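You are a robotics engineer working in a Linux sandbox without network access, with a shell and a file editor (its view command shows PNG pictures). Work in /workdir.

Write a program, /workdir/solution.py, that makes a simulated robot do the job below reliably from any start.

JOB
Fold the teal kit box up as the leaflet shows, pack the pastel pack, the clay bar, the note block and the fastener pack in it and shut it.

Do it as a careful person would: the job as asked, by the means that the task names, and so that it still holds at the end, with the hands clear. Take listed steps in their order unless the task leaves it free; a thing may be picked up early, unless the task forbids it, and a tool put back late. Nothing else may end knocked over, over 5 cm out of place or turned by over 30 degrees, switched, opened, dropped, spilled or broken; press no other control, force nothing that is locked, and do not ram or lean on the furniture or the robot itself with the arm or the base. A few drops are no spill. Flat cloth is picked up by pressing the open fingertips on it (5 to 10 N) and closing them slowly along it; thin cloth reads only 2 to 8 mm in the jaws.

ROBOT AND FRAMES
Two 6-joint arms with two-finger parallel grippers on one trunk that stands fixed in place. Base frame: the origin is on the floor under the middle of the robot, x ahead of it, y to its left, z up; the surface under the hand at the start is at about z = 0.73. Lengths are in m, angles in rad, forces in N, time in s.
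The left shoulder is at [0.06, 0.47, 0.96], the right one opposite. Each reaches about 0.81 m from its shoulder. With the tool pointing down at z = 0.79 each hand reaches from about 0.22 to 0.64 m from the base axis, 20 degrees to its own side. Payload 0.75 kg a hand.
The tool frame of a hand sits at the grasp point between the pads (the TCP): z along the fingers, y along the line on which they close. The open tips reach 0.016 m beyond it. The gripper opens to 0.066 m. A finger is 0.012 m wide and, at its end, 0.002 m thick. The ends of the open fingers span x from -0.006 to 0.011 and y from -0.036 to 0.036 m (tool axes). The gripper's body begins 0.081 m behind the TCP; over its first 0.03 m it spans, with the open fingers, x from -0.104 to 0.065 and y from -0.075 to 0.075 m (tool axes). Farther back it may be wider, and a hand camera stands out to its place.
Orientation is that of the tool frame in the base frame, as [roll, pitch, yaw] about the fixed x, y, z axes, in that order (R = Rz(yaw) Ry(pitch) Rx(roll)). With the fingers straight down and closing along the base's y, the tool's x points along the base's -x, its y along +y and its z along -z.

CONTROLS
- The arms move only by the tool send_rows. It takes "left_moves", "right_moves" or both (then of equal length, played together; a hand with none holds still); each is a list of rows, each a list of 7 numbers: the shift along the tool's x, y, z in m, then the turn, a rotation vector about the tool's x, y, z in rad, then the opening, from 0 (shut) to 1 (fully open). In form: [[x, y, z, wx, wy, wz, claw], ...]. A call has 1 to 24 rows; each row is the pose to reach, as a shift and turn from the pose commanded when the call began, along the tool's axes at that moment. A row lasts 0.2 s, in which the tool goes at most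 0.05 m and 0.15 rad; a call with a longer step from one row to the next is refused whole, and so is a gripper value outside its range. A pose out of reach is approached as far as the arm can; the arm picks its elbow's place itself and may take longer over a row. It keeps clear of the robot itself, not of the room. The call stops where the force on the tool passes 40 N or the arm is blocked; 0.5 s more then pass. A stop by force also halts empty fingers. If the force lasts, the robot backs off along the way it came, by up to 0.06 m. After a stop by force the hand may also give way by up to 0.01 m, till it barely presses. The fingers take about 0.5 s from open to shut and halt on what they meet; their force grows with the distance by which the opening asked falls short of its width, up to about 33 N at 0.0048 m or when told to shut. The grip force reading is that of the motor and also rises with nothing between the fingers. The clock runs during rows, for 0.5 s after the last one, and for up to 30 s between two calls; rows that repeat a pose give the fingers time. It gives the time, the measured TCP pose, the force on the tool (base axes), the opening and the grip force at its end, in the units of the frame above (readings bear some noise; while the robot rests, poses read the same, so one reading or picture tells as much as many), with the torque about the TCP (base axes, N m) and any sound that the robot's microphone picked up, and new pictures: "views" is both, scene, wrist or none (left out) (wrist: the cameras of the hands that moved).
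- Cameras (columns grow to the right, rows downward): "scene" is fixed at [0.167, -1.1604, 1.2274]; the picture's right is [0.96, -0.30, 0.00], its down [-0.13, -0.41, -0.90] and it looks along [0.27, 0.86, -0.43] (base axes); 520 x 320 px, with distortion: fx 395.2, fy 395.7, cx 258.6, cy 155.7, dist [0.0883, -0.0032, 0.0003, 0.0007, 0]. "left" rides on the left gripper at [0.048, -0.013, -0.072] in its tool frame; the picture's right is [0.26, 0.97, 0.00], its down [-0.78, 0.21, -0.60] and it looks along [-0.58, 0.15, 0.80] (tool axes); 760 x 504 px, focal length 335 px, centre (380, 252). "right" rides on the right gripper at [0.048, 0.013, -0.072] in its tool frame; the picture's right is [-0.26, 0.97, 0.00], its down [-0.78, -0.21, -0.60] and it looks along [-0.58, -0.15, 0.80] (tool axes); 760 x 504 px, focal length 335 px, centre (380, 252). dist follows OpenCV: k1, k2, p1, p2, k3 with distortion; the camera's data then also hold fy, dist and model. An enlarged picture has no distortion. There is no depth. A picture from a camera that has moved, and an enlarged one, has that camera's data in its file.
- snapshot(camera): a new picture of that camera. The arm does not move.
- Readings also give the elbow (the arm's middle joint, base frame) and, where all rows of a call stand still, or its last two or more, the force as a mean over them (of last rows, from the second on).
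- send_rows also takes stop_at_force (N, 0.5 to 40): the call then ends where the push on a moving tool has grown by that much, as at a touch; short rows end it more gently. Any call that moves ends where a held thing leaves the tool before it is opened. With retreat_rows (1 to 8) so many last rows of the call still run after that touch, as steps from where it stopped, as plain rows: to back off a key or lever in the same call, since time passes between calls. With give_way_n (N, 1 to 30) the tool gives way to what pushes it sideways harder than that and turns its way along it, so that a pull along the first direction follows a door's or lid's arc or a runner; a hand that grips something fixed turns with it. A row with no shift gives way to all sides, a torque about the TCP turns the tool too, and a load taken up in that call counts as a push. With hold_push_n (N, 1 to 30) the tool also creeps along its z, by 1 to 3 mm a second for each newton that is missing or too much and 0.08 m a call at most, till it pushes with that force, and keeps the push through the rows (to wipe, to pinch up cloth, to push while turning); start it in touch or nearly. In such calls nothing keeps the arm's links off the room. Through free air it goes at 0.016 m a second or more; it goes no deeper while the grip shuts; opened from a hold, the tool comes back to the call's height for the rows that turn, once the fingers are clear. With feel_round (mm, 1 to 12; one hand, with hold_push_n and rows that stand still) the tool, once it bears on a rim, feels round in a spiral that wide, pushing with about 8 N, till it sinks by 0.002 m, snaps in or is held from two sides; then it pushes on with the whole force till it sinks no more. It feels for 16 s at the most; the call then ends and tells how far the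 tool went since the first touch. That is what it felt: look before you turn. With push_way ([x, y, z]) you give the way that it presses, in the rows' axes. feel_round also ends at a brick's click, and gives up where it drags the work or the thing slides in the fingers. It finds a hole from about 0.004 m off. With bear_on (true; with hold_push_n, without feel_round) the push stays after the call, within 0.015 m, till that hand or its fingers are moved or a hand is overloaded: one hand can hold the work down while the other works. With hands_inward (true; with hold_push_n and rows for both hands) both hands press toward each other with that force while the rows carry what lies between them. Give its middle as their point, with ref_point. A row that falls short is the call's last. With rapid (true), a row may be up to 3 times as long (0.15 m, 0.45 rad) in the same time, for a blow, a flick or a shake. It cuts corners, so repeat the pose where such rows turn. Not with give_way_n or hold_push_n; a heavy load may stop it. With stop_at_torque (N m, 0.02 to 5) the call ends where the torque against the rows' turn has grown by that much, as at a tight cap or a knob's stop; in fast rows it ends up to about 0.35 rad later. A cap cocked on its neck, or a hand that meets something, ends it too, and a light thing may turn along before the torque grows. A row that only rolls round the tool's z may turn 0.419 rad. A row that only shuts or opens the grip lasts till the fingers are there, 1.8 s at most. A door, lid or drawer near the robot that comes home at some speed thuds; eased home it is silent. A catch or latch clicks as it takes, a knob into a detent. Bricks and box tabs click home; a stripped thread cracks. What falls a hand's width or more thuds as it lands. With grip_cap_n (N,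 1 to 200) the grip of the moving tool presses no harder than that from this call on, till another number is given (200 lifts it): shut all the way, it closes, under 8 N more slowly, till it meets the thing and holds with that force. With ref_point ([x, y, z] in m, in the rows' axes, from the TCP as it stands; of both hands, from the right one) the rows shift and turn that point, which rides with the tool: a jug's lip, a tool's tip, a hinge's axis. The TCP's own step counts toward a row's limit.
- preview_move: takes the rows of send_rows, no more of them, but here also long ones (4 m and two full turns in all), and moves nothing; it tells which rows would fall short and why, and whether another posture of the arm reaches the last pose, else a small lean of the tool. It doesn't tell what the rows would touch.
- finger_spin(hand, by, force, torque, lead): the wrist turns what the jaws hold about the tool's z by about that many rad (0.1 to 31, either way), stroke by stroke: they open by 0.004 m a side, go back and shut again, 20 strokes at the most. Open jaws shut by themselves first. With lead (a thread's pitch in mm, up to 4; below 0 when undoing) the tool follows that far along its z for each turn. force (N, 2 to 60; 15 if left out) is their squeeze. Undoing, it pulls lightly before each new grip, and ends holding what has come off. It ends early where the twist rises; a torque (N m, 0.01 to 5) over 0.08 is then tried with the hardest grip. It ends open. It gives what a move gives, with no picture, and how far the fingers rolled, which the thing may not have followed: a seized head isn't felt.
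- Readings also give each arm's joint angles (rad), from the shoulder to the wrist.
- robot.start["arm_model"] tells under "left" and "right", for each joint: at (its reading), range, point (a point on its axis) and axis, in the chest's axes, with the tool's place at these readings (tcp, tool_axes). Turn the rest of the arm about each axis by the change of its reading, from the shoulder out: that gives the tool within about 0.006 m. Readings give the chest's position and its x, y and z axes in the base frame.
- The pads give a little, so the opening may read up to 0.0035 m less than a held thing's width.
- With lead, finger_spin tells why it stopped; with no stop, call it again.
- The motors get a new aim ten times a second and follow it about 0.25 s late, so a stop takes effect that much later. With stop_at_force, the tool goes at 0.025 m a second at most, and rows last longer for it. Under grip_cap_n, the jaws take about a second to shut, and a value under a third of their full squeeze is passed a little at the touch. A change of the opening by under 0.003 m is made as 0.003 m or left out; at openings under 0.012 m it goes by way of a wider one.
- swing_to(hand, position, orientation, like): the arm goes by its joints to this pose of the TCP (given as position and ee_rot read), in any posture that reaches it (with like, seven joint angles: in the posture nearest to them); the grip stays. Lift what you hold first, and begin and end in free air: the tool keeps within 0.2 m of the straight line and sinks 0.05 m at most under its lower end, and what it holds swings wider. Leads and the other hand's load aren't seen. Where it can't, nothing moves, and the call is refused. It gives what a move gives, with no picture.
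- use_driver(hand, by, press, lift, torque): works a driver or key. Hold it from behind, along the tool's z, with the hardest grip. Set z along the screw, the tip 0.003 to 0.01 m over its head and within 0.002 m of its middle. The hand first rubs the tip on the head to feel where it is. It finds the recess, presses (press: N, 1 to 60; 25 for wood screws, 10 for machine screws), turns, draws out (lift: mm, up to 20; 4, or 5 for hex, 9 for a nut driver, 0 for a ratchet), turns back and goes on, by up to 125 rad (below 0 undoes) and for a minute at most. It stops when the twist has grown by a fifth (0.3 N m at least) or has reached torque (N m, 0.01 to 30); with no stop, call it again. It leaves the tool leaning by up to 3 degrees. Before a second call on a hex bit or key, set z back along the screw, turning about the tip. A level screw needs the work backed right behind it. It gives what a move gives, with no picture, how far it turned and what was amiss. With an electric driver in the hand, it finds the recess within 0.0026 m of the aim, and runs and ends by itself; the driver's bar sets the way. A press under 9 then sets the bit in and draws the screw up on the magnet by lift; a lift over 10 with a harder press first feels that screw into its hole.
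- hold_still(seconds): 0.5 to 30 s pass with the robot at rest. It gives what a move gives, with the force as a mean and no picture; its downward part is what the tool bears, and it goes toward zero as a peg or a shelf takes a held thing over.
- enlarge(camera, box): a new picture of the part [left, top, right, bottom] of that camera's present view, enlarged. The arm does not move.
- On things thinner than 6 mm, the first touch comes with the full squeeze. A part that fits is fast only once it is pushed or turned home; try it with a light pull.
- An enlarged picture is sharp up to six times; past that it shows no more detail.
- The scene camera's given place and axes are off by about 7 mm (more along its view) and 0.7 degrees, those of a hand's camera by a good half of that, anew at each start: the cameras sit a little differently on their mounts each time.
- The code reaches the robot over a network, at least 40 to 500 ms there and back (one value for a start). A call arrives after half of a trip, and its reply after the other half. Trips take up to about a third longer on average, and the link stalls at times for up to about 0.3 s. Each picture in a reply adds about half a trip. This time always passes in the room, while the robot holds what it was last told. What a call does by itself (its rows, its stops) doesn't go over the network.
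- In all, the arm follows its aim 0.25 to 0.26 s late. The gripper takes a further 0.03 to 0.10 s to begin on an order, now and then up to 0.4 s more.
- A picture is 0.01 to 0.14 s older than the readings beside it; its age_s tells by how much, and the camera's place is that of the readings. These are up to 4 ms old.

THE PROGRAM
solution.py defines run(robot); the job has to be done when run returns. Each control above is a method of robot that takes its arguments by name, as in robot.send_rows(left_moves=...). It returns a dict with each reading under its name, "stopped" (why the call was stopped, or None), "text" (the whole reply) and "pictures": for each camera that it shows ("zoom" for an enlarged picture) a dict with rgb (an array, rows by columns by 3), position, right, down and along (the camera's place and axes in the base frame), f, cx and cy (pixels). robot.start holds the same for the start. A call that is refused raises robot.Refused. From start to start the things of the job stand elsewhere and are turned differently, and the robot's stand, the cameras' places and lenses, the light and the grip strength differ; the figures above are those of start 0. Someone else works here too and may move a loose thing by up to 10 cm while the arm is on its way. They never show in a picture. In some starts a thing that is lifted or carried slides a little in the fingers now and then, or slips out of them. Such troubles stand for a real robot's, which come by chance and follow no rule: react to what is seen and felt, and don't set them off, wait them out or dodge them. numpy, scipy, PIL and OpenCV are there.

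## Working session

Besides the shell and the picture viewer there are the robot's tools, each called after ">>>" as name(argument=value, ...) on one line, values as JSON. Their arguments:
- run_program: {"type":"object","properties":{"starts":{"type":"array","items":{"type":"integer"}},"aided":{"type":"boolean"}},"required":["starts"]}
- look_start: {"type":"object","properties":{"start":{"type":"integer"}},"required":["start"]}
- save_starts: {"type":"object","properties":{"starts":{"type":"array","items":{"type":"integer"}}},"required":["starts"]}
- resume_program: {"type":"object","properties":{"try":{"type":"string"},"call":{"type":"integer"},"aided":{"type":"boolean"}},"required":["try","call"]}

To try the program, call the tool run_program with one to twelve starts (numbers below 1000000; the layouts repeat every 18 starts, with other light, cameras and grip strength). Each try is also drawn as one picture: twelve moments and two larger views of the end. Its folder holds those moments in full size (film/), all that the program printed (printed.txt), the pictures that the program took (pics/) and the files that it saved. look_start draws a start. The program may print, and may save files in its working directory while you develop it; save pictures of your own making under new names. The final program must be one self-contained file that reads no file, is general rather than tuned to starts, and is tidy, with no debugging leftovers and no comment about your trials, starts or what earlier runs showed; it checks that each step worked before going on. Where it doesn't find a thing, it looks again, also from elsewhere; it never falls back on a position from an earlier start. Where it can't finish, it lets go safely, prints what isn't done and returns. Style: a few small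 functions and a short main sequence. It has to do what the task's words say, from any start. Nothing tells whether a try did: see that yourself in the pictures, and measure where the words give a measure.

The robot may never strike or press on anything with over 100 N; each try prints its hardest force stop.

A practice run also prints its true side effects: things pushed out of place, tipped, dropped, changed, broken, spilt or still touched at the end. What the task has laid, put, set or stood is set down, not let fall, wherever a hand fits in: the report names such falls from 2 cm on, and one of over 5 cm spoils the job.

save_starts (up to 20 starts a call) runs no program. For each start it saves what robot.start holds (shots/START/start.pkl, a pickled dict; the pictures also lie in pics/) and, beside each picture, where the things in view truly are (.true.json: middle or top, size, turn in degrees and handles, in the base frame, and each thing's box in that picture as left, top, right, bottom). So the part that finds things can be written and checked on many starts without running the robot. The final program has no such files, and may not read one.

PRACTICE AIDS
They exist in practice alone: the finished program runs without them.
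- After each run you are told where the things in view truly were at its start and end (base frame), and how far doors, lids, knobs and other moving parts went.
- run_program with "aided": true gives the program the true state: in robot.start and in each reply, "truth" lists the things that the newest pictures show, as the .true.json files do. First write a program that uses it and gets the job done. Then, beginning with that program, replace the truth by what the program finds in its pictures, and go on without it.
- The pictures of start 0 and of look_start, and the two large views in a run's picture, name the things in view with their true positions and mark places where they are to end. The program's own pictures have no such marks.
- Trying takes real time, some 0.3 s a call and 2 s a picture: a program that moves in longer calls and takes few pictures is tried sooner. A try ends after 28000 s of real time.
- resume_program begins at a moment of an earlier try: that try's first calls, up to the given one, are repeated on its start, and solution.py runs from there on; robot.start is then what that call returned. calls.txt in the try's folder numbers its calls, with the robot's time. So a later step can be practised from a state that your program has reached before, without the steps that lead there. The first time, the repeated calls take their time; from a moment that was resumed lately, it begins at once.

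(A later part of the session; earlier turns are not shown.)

```bash
cd /workdir && ls && cat build.sh && cat dev/full.py && wc -l src/*.py solution.py
```

```text
__pycache__
build.sh
dev
geo.py
m.png
m1.png
old
pics
runs
shots
solution.py
src
start0
#!/bin/bash
# usage: build.sh experiment.py [checkpoint.pkl|-] [UPTO]
cd /workdir; cat src/*.py dev/debug.py > solution.py
if [ -n "$2" -a "$2" != "-" ]; then echo "CK='$(base64 -w0 $2)'" >> solution.py; fi
if [ -n "$3" ]; then echo "UPTO=$3" >> solution.py; fi
cat $1 >> solution.py; python3 -m py_compile solution.py
def run(robot):
    t0=time.time(); k=0
    if 'CK' in globals(): hands,st=restore(robot); box,k=st['box'],st['k']; ECHO[0]=True
    else: hands=Hands(Spy(robot))
    try:
        if 'CK' not in globals(): box=begin(hands); rep(hands,box,'begin'); checkpoint('0',hands,box=box,k=0)
        while k<globals().get('UPTO',len(STEPS)):
            DEBUG('==',k,STEPS[k].words); box=carry_out(hands,box,STEPS[k]); k+=1; checkpoint(str(k),hands,box=box,k=k)
        zoom(hands,box,(0,0,30),110)
    except (Failed,robot.Refused) as error:
        withdraw(hands); DEBUG('STOPPED',k,error); print('STOPPED',k,STEPS[k].words,str(error)[:100])
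    print('steps',k,'failed tries',open('log.txt').read().count('FAILED'),'real s',round(time.time()-t0))
   330 src/10_core.py
   107 src/20_box.py
   185 src/30_vision.py
    60 src/40_survey.py
   114 src/45_track.py
    72 src/47_goods.py
   186 src/50_moves.py
   308 src/55_fold.py
   127 src/60_pack.py
    82 src/70_main.py
  1653 solution.py
  3224 total
```

```bash
cd /workdir && cat src/10_core.py src/20_box.py
```

```text
"""Folds the kit box, packs the four goods and shuts it. Lengths are in mm, fold angles in degrees."""
from collections import namedtuple
from contextlib import suppress
from functools import partial

import cv2
import numpy as np
from scipy.spatial.transform import Rotation


class Failed(Exception):
    """A step could not be finished."""


class Stopped(Failed):
    """The robot ended a move early."""


# ---------------------------------------------------------------- geometry

def vec(*v):
    return np.array(v, float)


def unit(v):
    return np.asarray(v, float) / np.linalg.norm(v)


def rotv(v):
    return cv2.Rodrigues(np.asarray(v, float))[0]


def logr(R):
    return Rotation.from_matrix(R).as_rotvec()


def turn(axis, rad):
    c, s = np.cos(rad), np.sin(rad)
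    return np.array(([[1, 0, 0], [0, c, -s], [0, s, c]], [[c, 0, s], [0, 1, 0], [-s, 0, c]],
                     [[c, -s, 0], [s, c, 0], [0, 0, 1]])[axis])


def Rx(deg):
    return turn(0, np.radians(deg))


def Ry(deg):
    return turn(1, np.radians(deg))


def Rz(deg):
    return turn(2, np.radians(deg))


def cos(deg):
    return np.cos(np.radians(deg))


def sin(deg):
    return np.sin(np.radians(deg))


def heading(deg):
    return vec(cos(deg), sin(deg), 0)


def gauss_newton(residual, x, sigma, mean, scale, steps=5):
    """Robust least squares with a Gaussian prior; gives the estimate, its covariance and the residuals."""
    x = np.array(x, float)
    for _ in range(steps):
        r = residual(x)
        J = np.array([(residual(x + e * 0.02) - r) / 0.02 for e in np.eye(len(x))]).T
        w = 0.25 / (1 + (r / scale) ** 2) / max(1, scale)
        H = J.T @ (J * w[:, None]) + np.diag(sigma ** -2.0)
        x = x - np.linalg.solve(H, J.T @ (w * r) + (x - mean) / sigma ** 2)
    return x, np.linalg.inv(H), residual(x)


# ---------------------------------------------------------------- arms

# The point between the fingertips' ends, the tool's axes, the opening and the force to bear with (N).
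Pose = namedtuple("Pose", "p R gap push", defaults=(np.zeros(3),))
OPEN, FULL_GRIP = 66.0, 200
TIP = vec(3.4, 0, 15.8)                  # the fingertips' end, from the TCP
DOWN = np.diag([-1.0, 1.0, -1.0])
LINKS = np.array([(0, 0, 0), (60, 0, 300), (200, 0, 0), (100, 0, 0), (100, 0, 0), (99.8, 0, 0)])
FLANGE = np.array([[0, 0, 1.0], [0, 1, 0], [-1, 0, 0]])
LOW = vec(-3.0, -1.75, 0.3, -2.9, -1.75, -2.9)
HIGH = vec(3.0, 1.205, 3.05, 2.9, 2.15, 2.9)
STIFFNESS = vec(70, 215, 185, 75, 110, 30)


def axes(toward, lean, camera):
    """Tool axes: the wrist leans by `lean` to the heading `toward`, the camera's side faces the heading `camera`."""
    return Rz(toward) @ Ry(lean) @ Rz(camera - toward - 180) @ DOWN


def shifted(pose, shift):
    return pose._replace(p=pose.p + shift, push=np.zeros(3))


def raised(pose, height):
    return shifted(pose, vec(0, 0, height))


def backed(pose, distance):
    return shifted(pose, -distance * pose.R[:, 2])


class Arm:
    """Kinematics of one arm. Joint values are those of the motors; `offset` turns them into true angles."""

    def __init__(self, name, reading):
        self.name, self.side = name, 1 if name == "left" else -1
        self.shoulder = vec(60, 470 * self.side, 960)
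        self.offset, self.mount, self.white = np.zeros(6), np.zeros(6), np.ones(3)
        self.read(reading)
        self.gap = self.width
        self.adopt_reading()
        self.sent = self.tcp(self.q + 0.87 * self.friction(self.q)[1])

    def read(self, reading):
        self.reading = (1000 * vec(*reading[self.name + "_position"]),
                        Rotation.from_euler("xyz", reading[self.name + "_ee_rot"]).as_matrix())
        self.joints = list(reading[self.name + "_joint angles"])
        q = vec(*self.joints)[[0, 1, 3, 4, 5, 6]] * (-self.side, 1, 1, -self.side, 1, -self.side)
        self.q = self.refine(self.reading[0] + self.reading[1] @ TIP, self.reading[1], q)
        self.width = 1000 * reading[self.name + "_gripper_width"]
        self.force, self.grip = vec(*reading[self.name + "_ft_force"]), reading[self.name + "_gripper_force"]

    def adopt_reading(self):
        """Takes the measured pose for the commanded one, as the robot does after a stop."""
        self.sent, self.goal = self.reading, self.q.copy()
        self.lean, self.trim, self.push = np.zeros(6), np.zeros(6), np.zeros(3)

    def chain(self, q):
        p, R, points, axes = self.shoulder, np.eye(3), [], []
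        for axis, angle, link in zip((2, 1, 1, 0, 1, 0), q - vec(0, 0, np.pi / 2, 0, 0, 0), LINKS):
            points.append(p)
            axes.append(R[:, axis])
            R = R @ turn(axis, angle)
            p = p + R @ link
        R = R @ FLANGE
        return p + R @ TIP, R, np.array(points), np.array(axes)

    def refine(self, p, R, q):
        for _ in range(12):
            p0, R0, points, axes = self.chain(q)
            e = np.r_[(p - p0) / 300, logr(R @ R0.T)]
            if np.abs(e).max() < 1e-5:
                break
            J = np.vstack([np.cross(axes, p0 - points).T / 300, axes.T])
            d = np.linalg.solve(J.T @ J + 1e-4 * np.eye(6), J.T @ e)
            q = q + d * min(1, 0.3 / np.abs(d).max())
        return q

    def tip(self, q):
        """True pose of the fingertips at these motor angles."""
        return self.chain(q + self.offset / 1000)[:2]

    @property
    def pose(self):
        return Pose(*self.tip(self.goal), self.gap, self.push)

    @property
    def miss(self):
        """How far the fingertips are from their goal."""
        return np.linalg.norm(self.tip(self.goal)[0] - self.tip(self.q)[0])

    def solve(self, p, R, near=None):
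        """Motor angles for a true pose, or None out of reach. `near` picks the wrist's posture."""
        w = p - R @ (TIP + vec(0, 0, 199.8)) - self.shoulder
        upper, span = np.hypot(60, 300), np.linalg.norm(w)
        if span > upper + 299:
            return None
        rise = np.arcsin(w[2] / span) + np.arccos((upper ** 2 + span ** 2 - 300 ** 2) / (2 * upper * span))
        pitch = np.pi - np.arccos((upper ** 2 + 300 ** 2 - span ** 2) / (600 * upper)) - rise
        waist, shoulder = np.arctan2(w[1], w[0]), np.arctan2(300, 60) - rise
        M = (turn(2, waist) @ turn(1, pitch)).T @ R @ FLANGE.T
        options = [vec(waist, shoulder, pitch + np.pi / 2 - shoulder, np.arctan2(s * M[1, 0], -s * M[2, 0]),
                       s * np.arccos(np.clip(M[0, 0], -1, 1)), np.arctan2(s * M[0, 1], s * M[0, 2]))
                   - self.offset / 1000 for s in (1, -1)]
        q = options[0] if near is None else min(options, key=lambda o: abs(o[3] - near[3]))
        return q if (q > LOW).all() and (q < HIGH).all() else None

    def reaches(self, pose):
        """Whether the pose is within reach with the elbow still bent and the shoulder able to give the push."""
        q = self.solve(pose.p, pose.R)
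        return q is not None and q[2] > 0.62 and (q + sum(self.friction(q)) + self.strain(q, pose.push))[1] < HIGH[1]

    def first_reached(self, poses):
        """The first of the poses that is within reach, else the last."""
        return next(filter(self.reaches, poses), poses[-1])

    def friction(self, q):
        """Half width of the band in which each joint comes to rest, and the lead that makes up for its sag."""
        tip, _, points, axes = self.chain(q)
        weight = sum(share * np.cross(axes, p - points)[:, 2] * (np.arange(6) <= last) for share, p, last in
                     ((0.5, points[2], 1), (0.35, points[4], 2), (0.15, tip, 4))) / 1000
        return ((vec(4.8, 4, 5, 2.7, 2.5, 6) + 24 * np.abs(weight)) / 1000, vec(0, 60, 62, 320, 140, 0) * weight / 1000)

    def strain(self, q, push):
        """How far the soft joints give under a push."""
        tip, _, points, axes = self.chain(q)
        return np.cross(axes, tip - points) @ push / 1000 / STIFFNESS

    def command(self, q):
        """Makes q the goal; gives the TCP pose to command so that the tip gets there and bears with `push`."""
        step = q - self.goal
        self.lean = np.clip(self.lean + step / 0.0015, -1, 1)
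        self.trim *= np.exp(-np.abs(step[:3]).sum() / 0.6)
        self.goal = q
        band, sag = self.friction(q)
        return self.tcp(q + self.lean * band + sag + self.strain(q, self.push) + self.trim)

    def tcp(self, q):
        p, R = self.chain(q)[:2]
        return p - R @ TIP, R


class Hands:
    """Moves the two arms along paths given in the base frame."""

    def __init__(self, robot):
        self.robot = robot
        self.left, self.right = Arm("left", robot.start), Arm("right", robot.start)
        self.clicks, self.bare_table = 0, None

    def play(self, paths, **options):
        """paths: arm -> list of (motor angles, opening, push), a row each."""
        rows = []
        for i in range(max(map(len, paths.values()))):
            steps = {}
            for arm, path in paths.items():
                q, arm.gap, arm.push = path[min(i, len(path) - 1)]
                (p0, R0), (p, R) = rows[-1][arm][:2] if rows else arm.sent, arm.command(q)
                steps[arm] = (p0, R0, p - p0, logr(R0.T @ R))
            count = 1 + int(max(max(np.linalg.norm(d) / 48, np.linalg.norm(w) / 0.145) for _, _, d, w in steps.values()))
            rows += [{arm: (p + f * d, R @ rotv(f * w), arm.gap) for arm, (p, R, d, w) in steps.items()}
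                     for f in np.arange(1, count + 1) / count]
        for first in range(0, len(rows), 24):
            self.send(rows[first:first + 24], options)

    def send(self, rows, options):
        moves = {}
        for arm in rows[0]:
            (p0, R0), arm.sent = arm.sent, rows[-1][arm][:2]
            moves[arm.name + "_moves"] = np.array([[*(R0.T @ (p - p0) / 1000), *logr(R0.T @ R), np.clip(gap / OPEN, 0, 1)]
                                                   for p, R, gap in (row[arm] for row in rows)]).tolist()
        reply = self.robot.send_rows(**moves, **options)
        self.clicks += reply["text"].count("click")
        for arm in (self.left, self.right):
            arm.read(reply)
        DEBUG_LOG(self, reply)
        short = [arm for arm in rows[0] if reply["stopped"] or arm.name + " hand out of reach" in reply["text"]]
        for arm in short:
            arm.adopt_reading()
        for arm in (self.left, self.right):
            if arm not in short and "passed its limit" in (reply["stopped"] or ""):
                arm.sent = arm.reading
                if arm.push.any():
                    self.stay(arm)
        if short:
            raise Stopped(reply["stopped"] or f"the {short[0].name} hand fell short")

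    def realign(self, arm):
        """Makes the robot's commanded pose the one that is reckoned with here; rows only ever add to it."""
        p, R = arm.sent
        arm.read(self.robot.swing_to(hand=arm.name, position=(p / 1000).tolist(), like=arm.joints,
                                     orientation=Rotation.from_matrix(R).as_euler("xyz").tolist()))

    @staticmethod
    def straight(arm, poses, speed):
        """Rows along straight lines through the poses, at `speed` mm a row."""
        q, path = arm.goal, []
        here = arm.pose
        for pose in poses:
            w = logr(here.R.T @ pose.R)
            count = int(np.ceil(max(np.linalg.norm(pose.p - here.p) / speed, np.linalg.norm(w) / min(0.125, speed / 70), 0.1)))
            for f in np.arange(1, count + 1) / count:
                q = arm.solve(here.p + f * (pose.p - here.p), here.R @ rotv(f * w), q)
                if q is None:
                    raise Failed(f"the {arm.name} hand cannot reach {np.round(pose.p)}")
                path.append((q, here.gap + f * (pose.gap - here.gap), here.push + f * (pose.push - here.push)))
            here = pose
        return path

    @staticmethod
    def by_joints(arm, pose):
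        """Rows that take the joints evenly to a pose."""
        q = arm.solve(pose.p, pose.R)
        if q is None:
            raise Failed(f"the {arm.name} hand cannot reach {np.round(pose.p)}")
        fine = [arm.goal + f * (q - arm.goal) for f in np.linspace(0, 1, 13)]
        tips = [arm.tip(a) for a in fine]
        most = max(max(np.linalg.norm(b[0] - a[0]) / 32, np.linalg.norm(logr(a[1].T @ b[1])) / 0.11)
                   for a, b in zip(tips, tips[1:]))
        count = int(12 * most) + 1
        return [(arm.goal + (q - arm.goal) * (i + 1) / count, pose.gap, pose.push) for i in range(count)]

    def line(self, arm, *poses, speed=20, **options):
        self.play({arm: self.straight(arm, poses, speed)}, **options)

    def insist(self, arm, *poses, speed=20):
        """Works through the poses; after a stop it goes on from the nearest of them."""
        for _ in range(3):
            try:
                return self.line(arm, *poses, speed=speed)
            except Stopped:
                poses = poses[int(np.argmin([np.linalg.norm(pose.p - arm.pose.p) for pose in poses])):]
        raise Failed(f"the {arm.name} hand is blocked")

    def swing(self, arm, pose):
        self.play({arm: self.by_joints(arm, pose)})

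    def stay(self, arm, gap=None, rows=2, **options):
        self.play({arm: [(arm.goal, arm.gap if gap is None else gap, arm.push)] * rows}, **options)

    def settle(self, arm, within=1.2):
        """Corrects what friction has left between the goal and the reading, unless the hand is held back."""
        for _ in range(3):
            error = arm.goal - arm.q
            if not within < arm.miss < 14:
                break
            band = arm.friction(arm.goal)[0]
            wrong = np.abs(error) > vec(0.7, 0.7, 1, 3, 2, 5) / 1000
            lean = np.where(wrong, np.sign(error), arm.lean)
            arm.trim += np.where(lean == arm.lean, error * wrong, -0.25 * lean * band)
            arm.lean = lean
            self.stay(arm)


# ---------------------------------------------------------------- the box

TABLE, CARD = 730.0, 3.0


def _across(half):
    return half + [(u, -v) for u, v in half[::-1]]


def _panels():
    """name: (parent, a point of the crease, its axis, outline) on the flat blank; x runs to the lid, y to the left."""
    panels = {
        "floor": (None, None, None, _across([(-66.5, 81.5), (66.5, 81.5)])),
        "front": ("floor", (-66.5, 0), (0, 1), _across([(-109.6, 83), (-66.5, 83)])),
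        "top": ("front", (-109.6, 0), (0, 1), _across([(-116.3, 78.5), (-109.6, 78.5)])),
        "inner": ("top", (-116.3, 0), (0, 1), _across([(-157, 76.7), (-116.3, 78.5)])),
        "back": ("floor", (66.5, 0), (0, -1), _across([(66.5, 83), (109.6, 83)])),
        "lid": ("back", (109.6, 0), (0, -1), _across([(109.6, 78), (232.3, 78)])),
        "flap": ("lid", (232.3, 0), (0, -1), _across([(232.3, 72.7), (266.6, 61)])),
    }
    for s in (1, -1):
        for name, parent, point, axis, outline in (
            ("side", "floor", (0, 81.5), (s, 0), [(-64.5, 81.5), (-64.5, 124.6), (63.2, 124.6), (63.2, 81.5)]),
            ("front ear", ("side", s), (-63.2, 0), (0, 1),
             [(-117.4, 83.6), (-117.4, 112.6), (-98.5, 122.4), (-63.2, 122.4), (-63.2, 83.6)]),
            ("back ear", ("side", s), (63.2, 0), (0, -1), [(63.2, 85), (63.2, 122.7), (93, 122.7), (112, 113), (112, 85)]),
            ("wing", "lid", (0, 77.1), (s, 0),
             [(114.7, 77.1), (117, 86.5), (125.7, 96.3), (138, 104.8), (154, 112.7), (211.8, 112.7), (225.7, 77.1)]),
        ):
            panels[name, s] = (parent, (point[0], point[1] * s), axis, [(u, v * s) for u, v in outline])
    return panels


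def _rim_samples():
    """Points along every panel's outline: panel number, place and direction on the blank."""
    rows = []
    for k, (_, _, _, outline) in enumerate(PANELS.values()):
        for a, b in zip(np.array(outline, float), np.roll(outline, -1, 0)):
            length = np.linalg.norm(b - a)
            count = int((length - 3) / 4 + 0.5)
            rows += [[k, *(a + (b - a) * (1.5 + (i + 0.5) / count * (length - 3)) / length), *unit(b - a)]
                     for i in range(count)]
    return np.array(rows)


PANELS = _panels()
RIM = _rim_samples()


class Place:
    """Where a thing stands: the middle of its underside, and how it is turned."""

    def __init__(self, x, y, yaw, z):
        self.x, self.y, self.yaw, self.z = x, y, yaw, z
        self.origin, self.R = vec(x, y, z), Rz(yaw)

    def pose(self, p, R, gap, push=(0, 0, 0)):
        """A pose of the fingertips, from the thing's frame into the base frame."""
        return Pose(self.origin + self.R @ np.asarray(p, float), self.R @ R, gap, self.R @ np.asarray(push, float))

    def local(self, p):
        return (p - self.origin) @ self.R


class Box(Place):
    """Where the box's floor lies and how far each crease is folded."""

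    def __init__(self, x, y, yaw, z=TABLE, folds=None):
        super().__init__(x, y, yaw, z)
        self.folds = dict(folds or {})

    def fold(self, name):
        return self.folds.get(name, 0)

    def folded(self, folds):
        return Box(self.x, self.y, self.yaw, self.z, {**self.folds, **folds})

    def moved(self, x, y, yaw):
        return Box(x, y, yaw, self.z, self.folds)

    def point(self, name, u, v, w=0):
        """A point of the blank (w from its middle plane, up) on that panel, in the box's frame."""
        R, t = self.frames()[name]
        return self.local(t + R @ vec(u, v, w))

    def frames(self):
        """name -> (R, t), which take a point of the flat blank's middle plane into the base frame."""
        frames = {"floor": (self.R, self.origin + vec(0, 0, CARD / 2))}
        for name, (parent, point, axis, _) in PANELS.items():
            if parent:
                R, c = rotv(np.radians(self.fold(name)) * vec(*axis, 0)), vec(*point, 0)
                Rp, tp = frames[parent]
                frames[name] = (Rp @ R, tp + Rp @ (c - R @ c))
        return frames

    def place(self, panel, points):
        """Points of the blank, each on the panel of the given number, in the base frame."""
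        frames = self.frames()
        R, t = (np.array([frames[name][i] for name in PANELS]) for i in (0, 1))
        return np.einsum("nij,nj->ni", R[panel], points) + t[panel]

    def solids(self):
        """The corners of each panel's two faces."""
        return [np.array([(u, v, z) for z in (-CARD / 2, CARD / 2) for u, v in PANELS[name][3]]) @ R.T + t
                for name, (R, t) in self.frames().items()]
```

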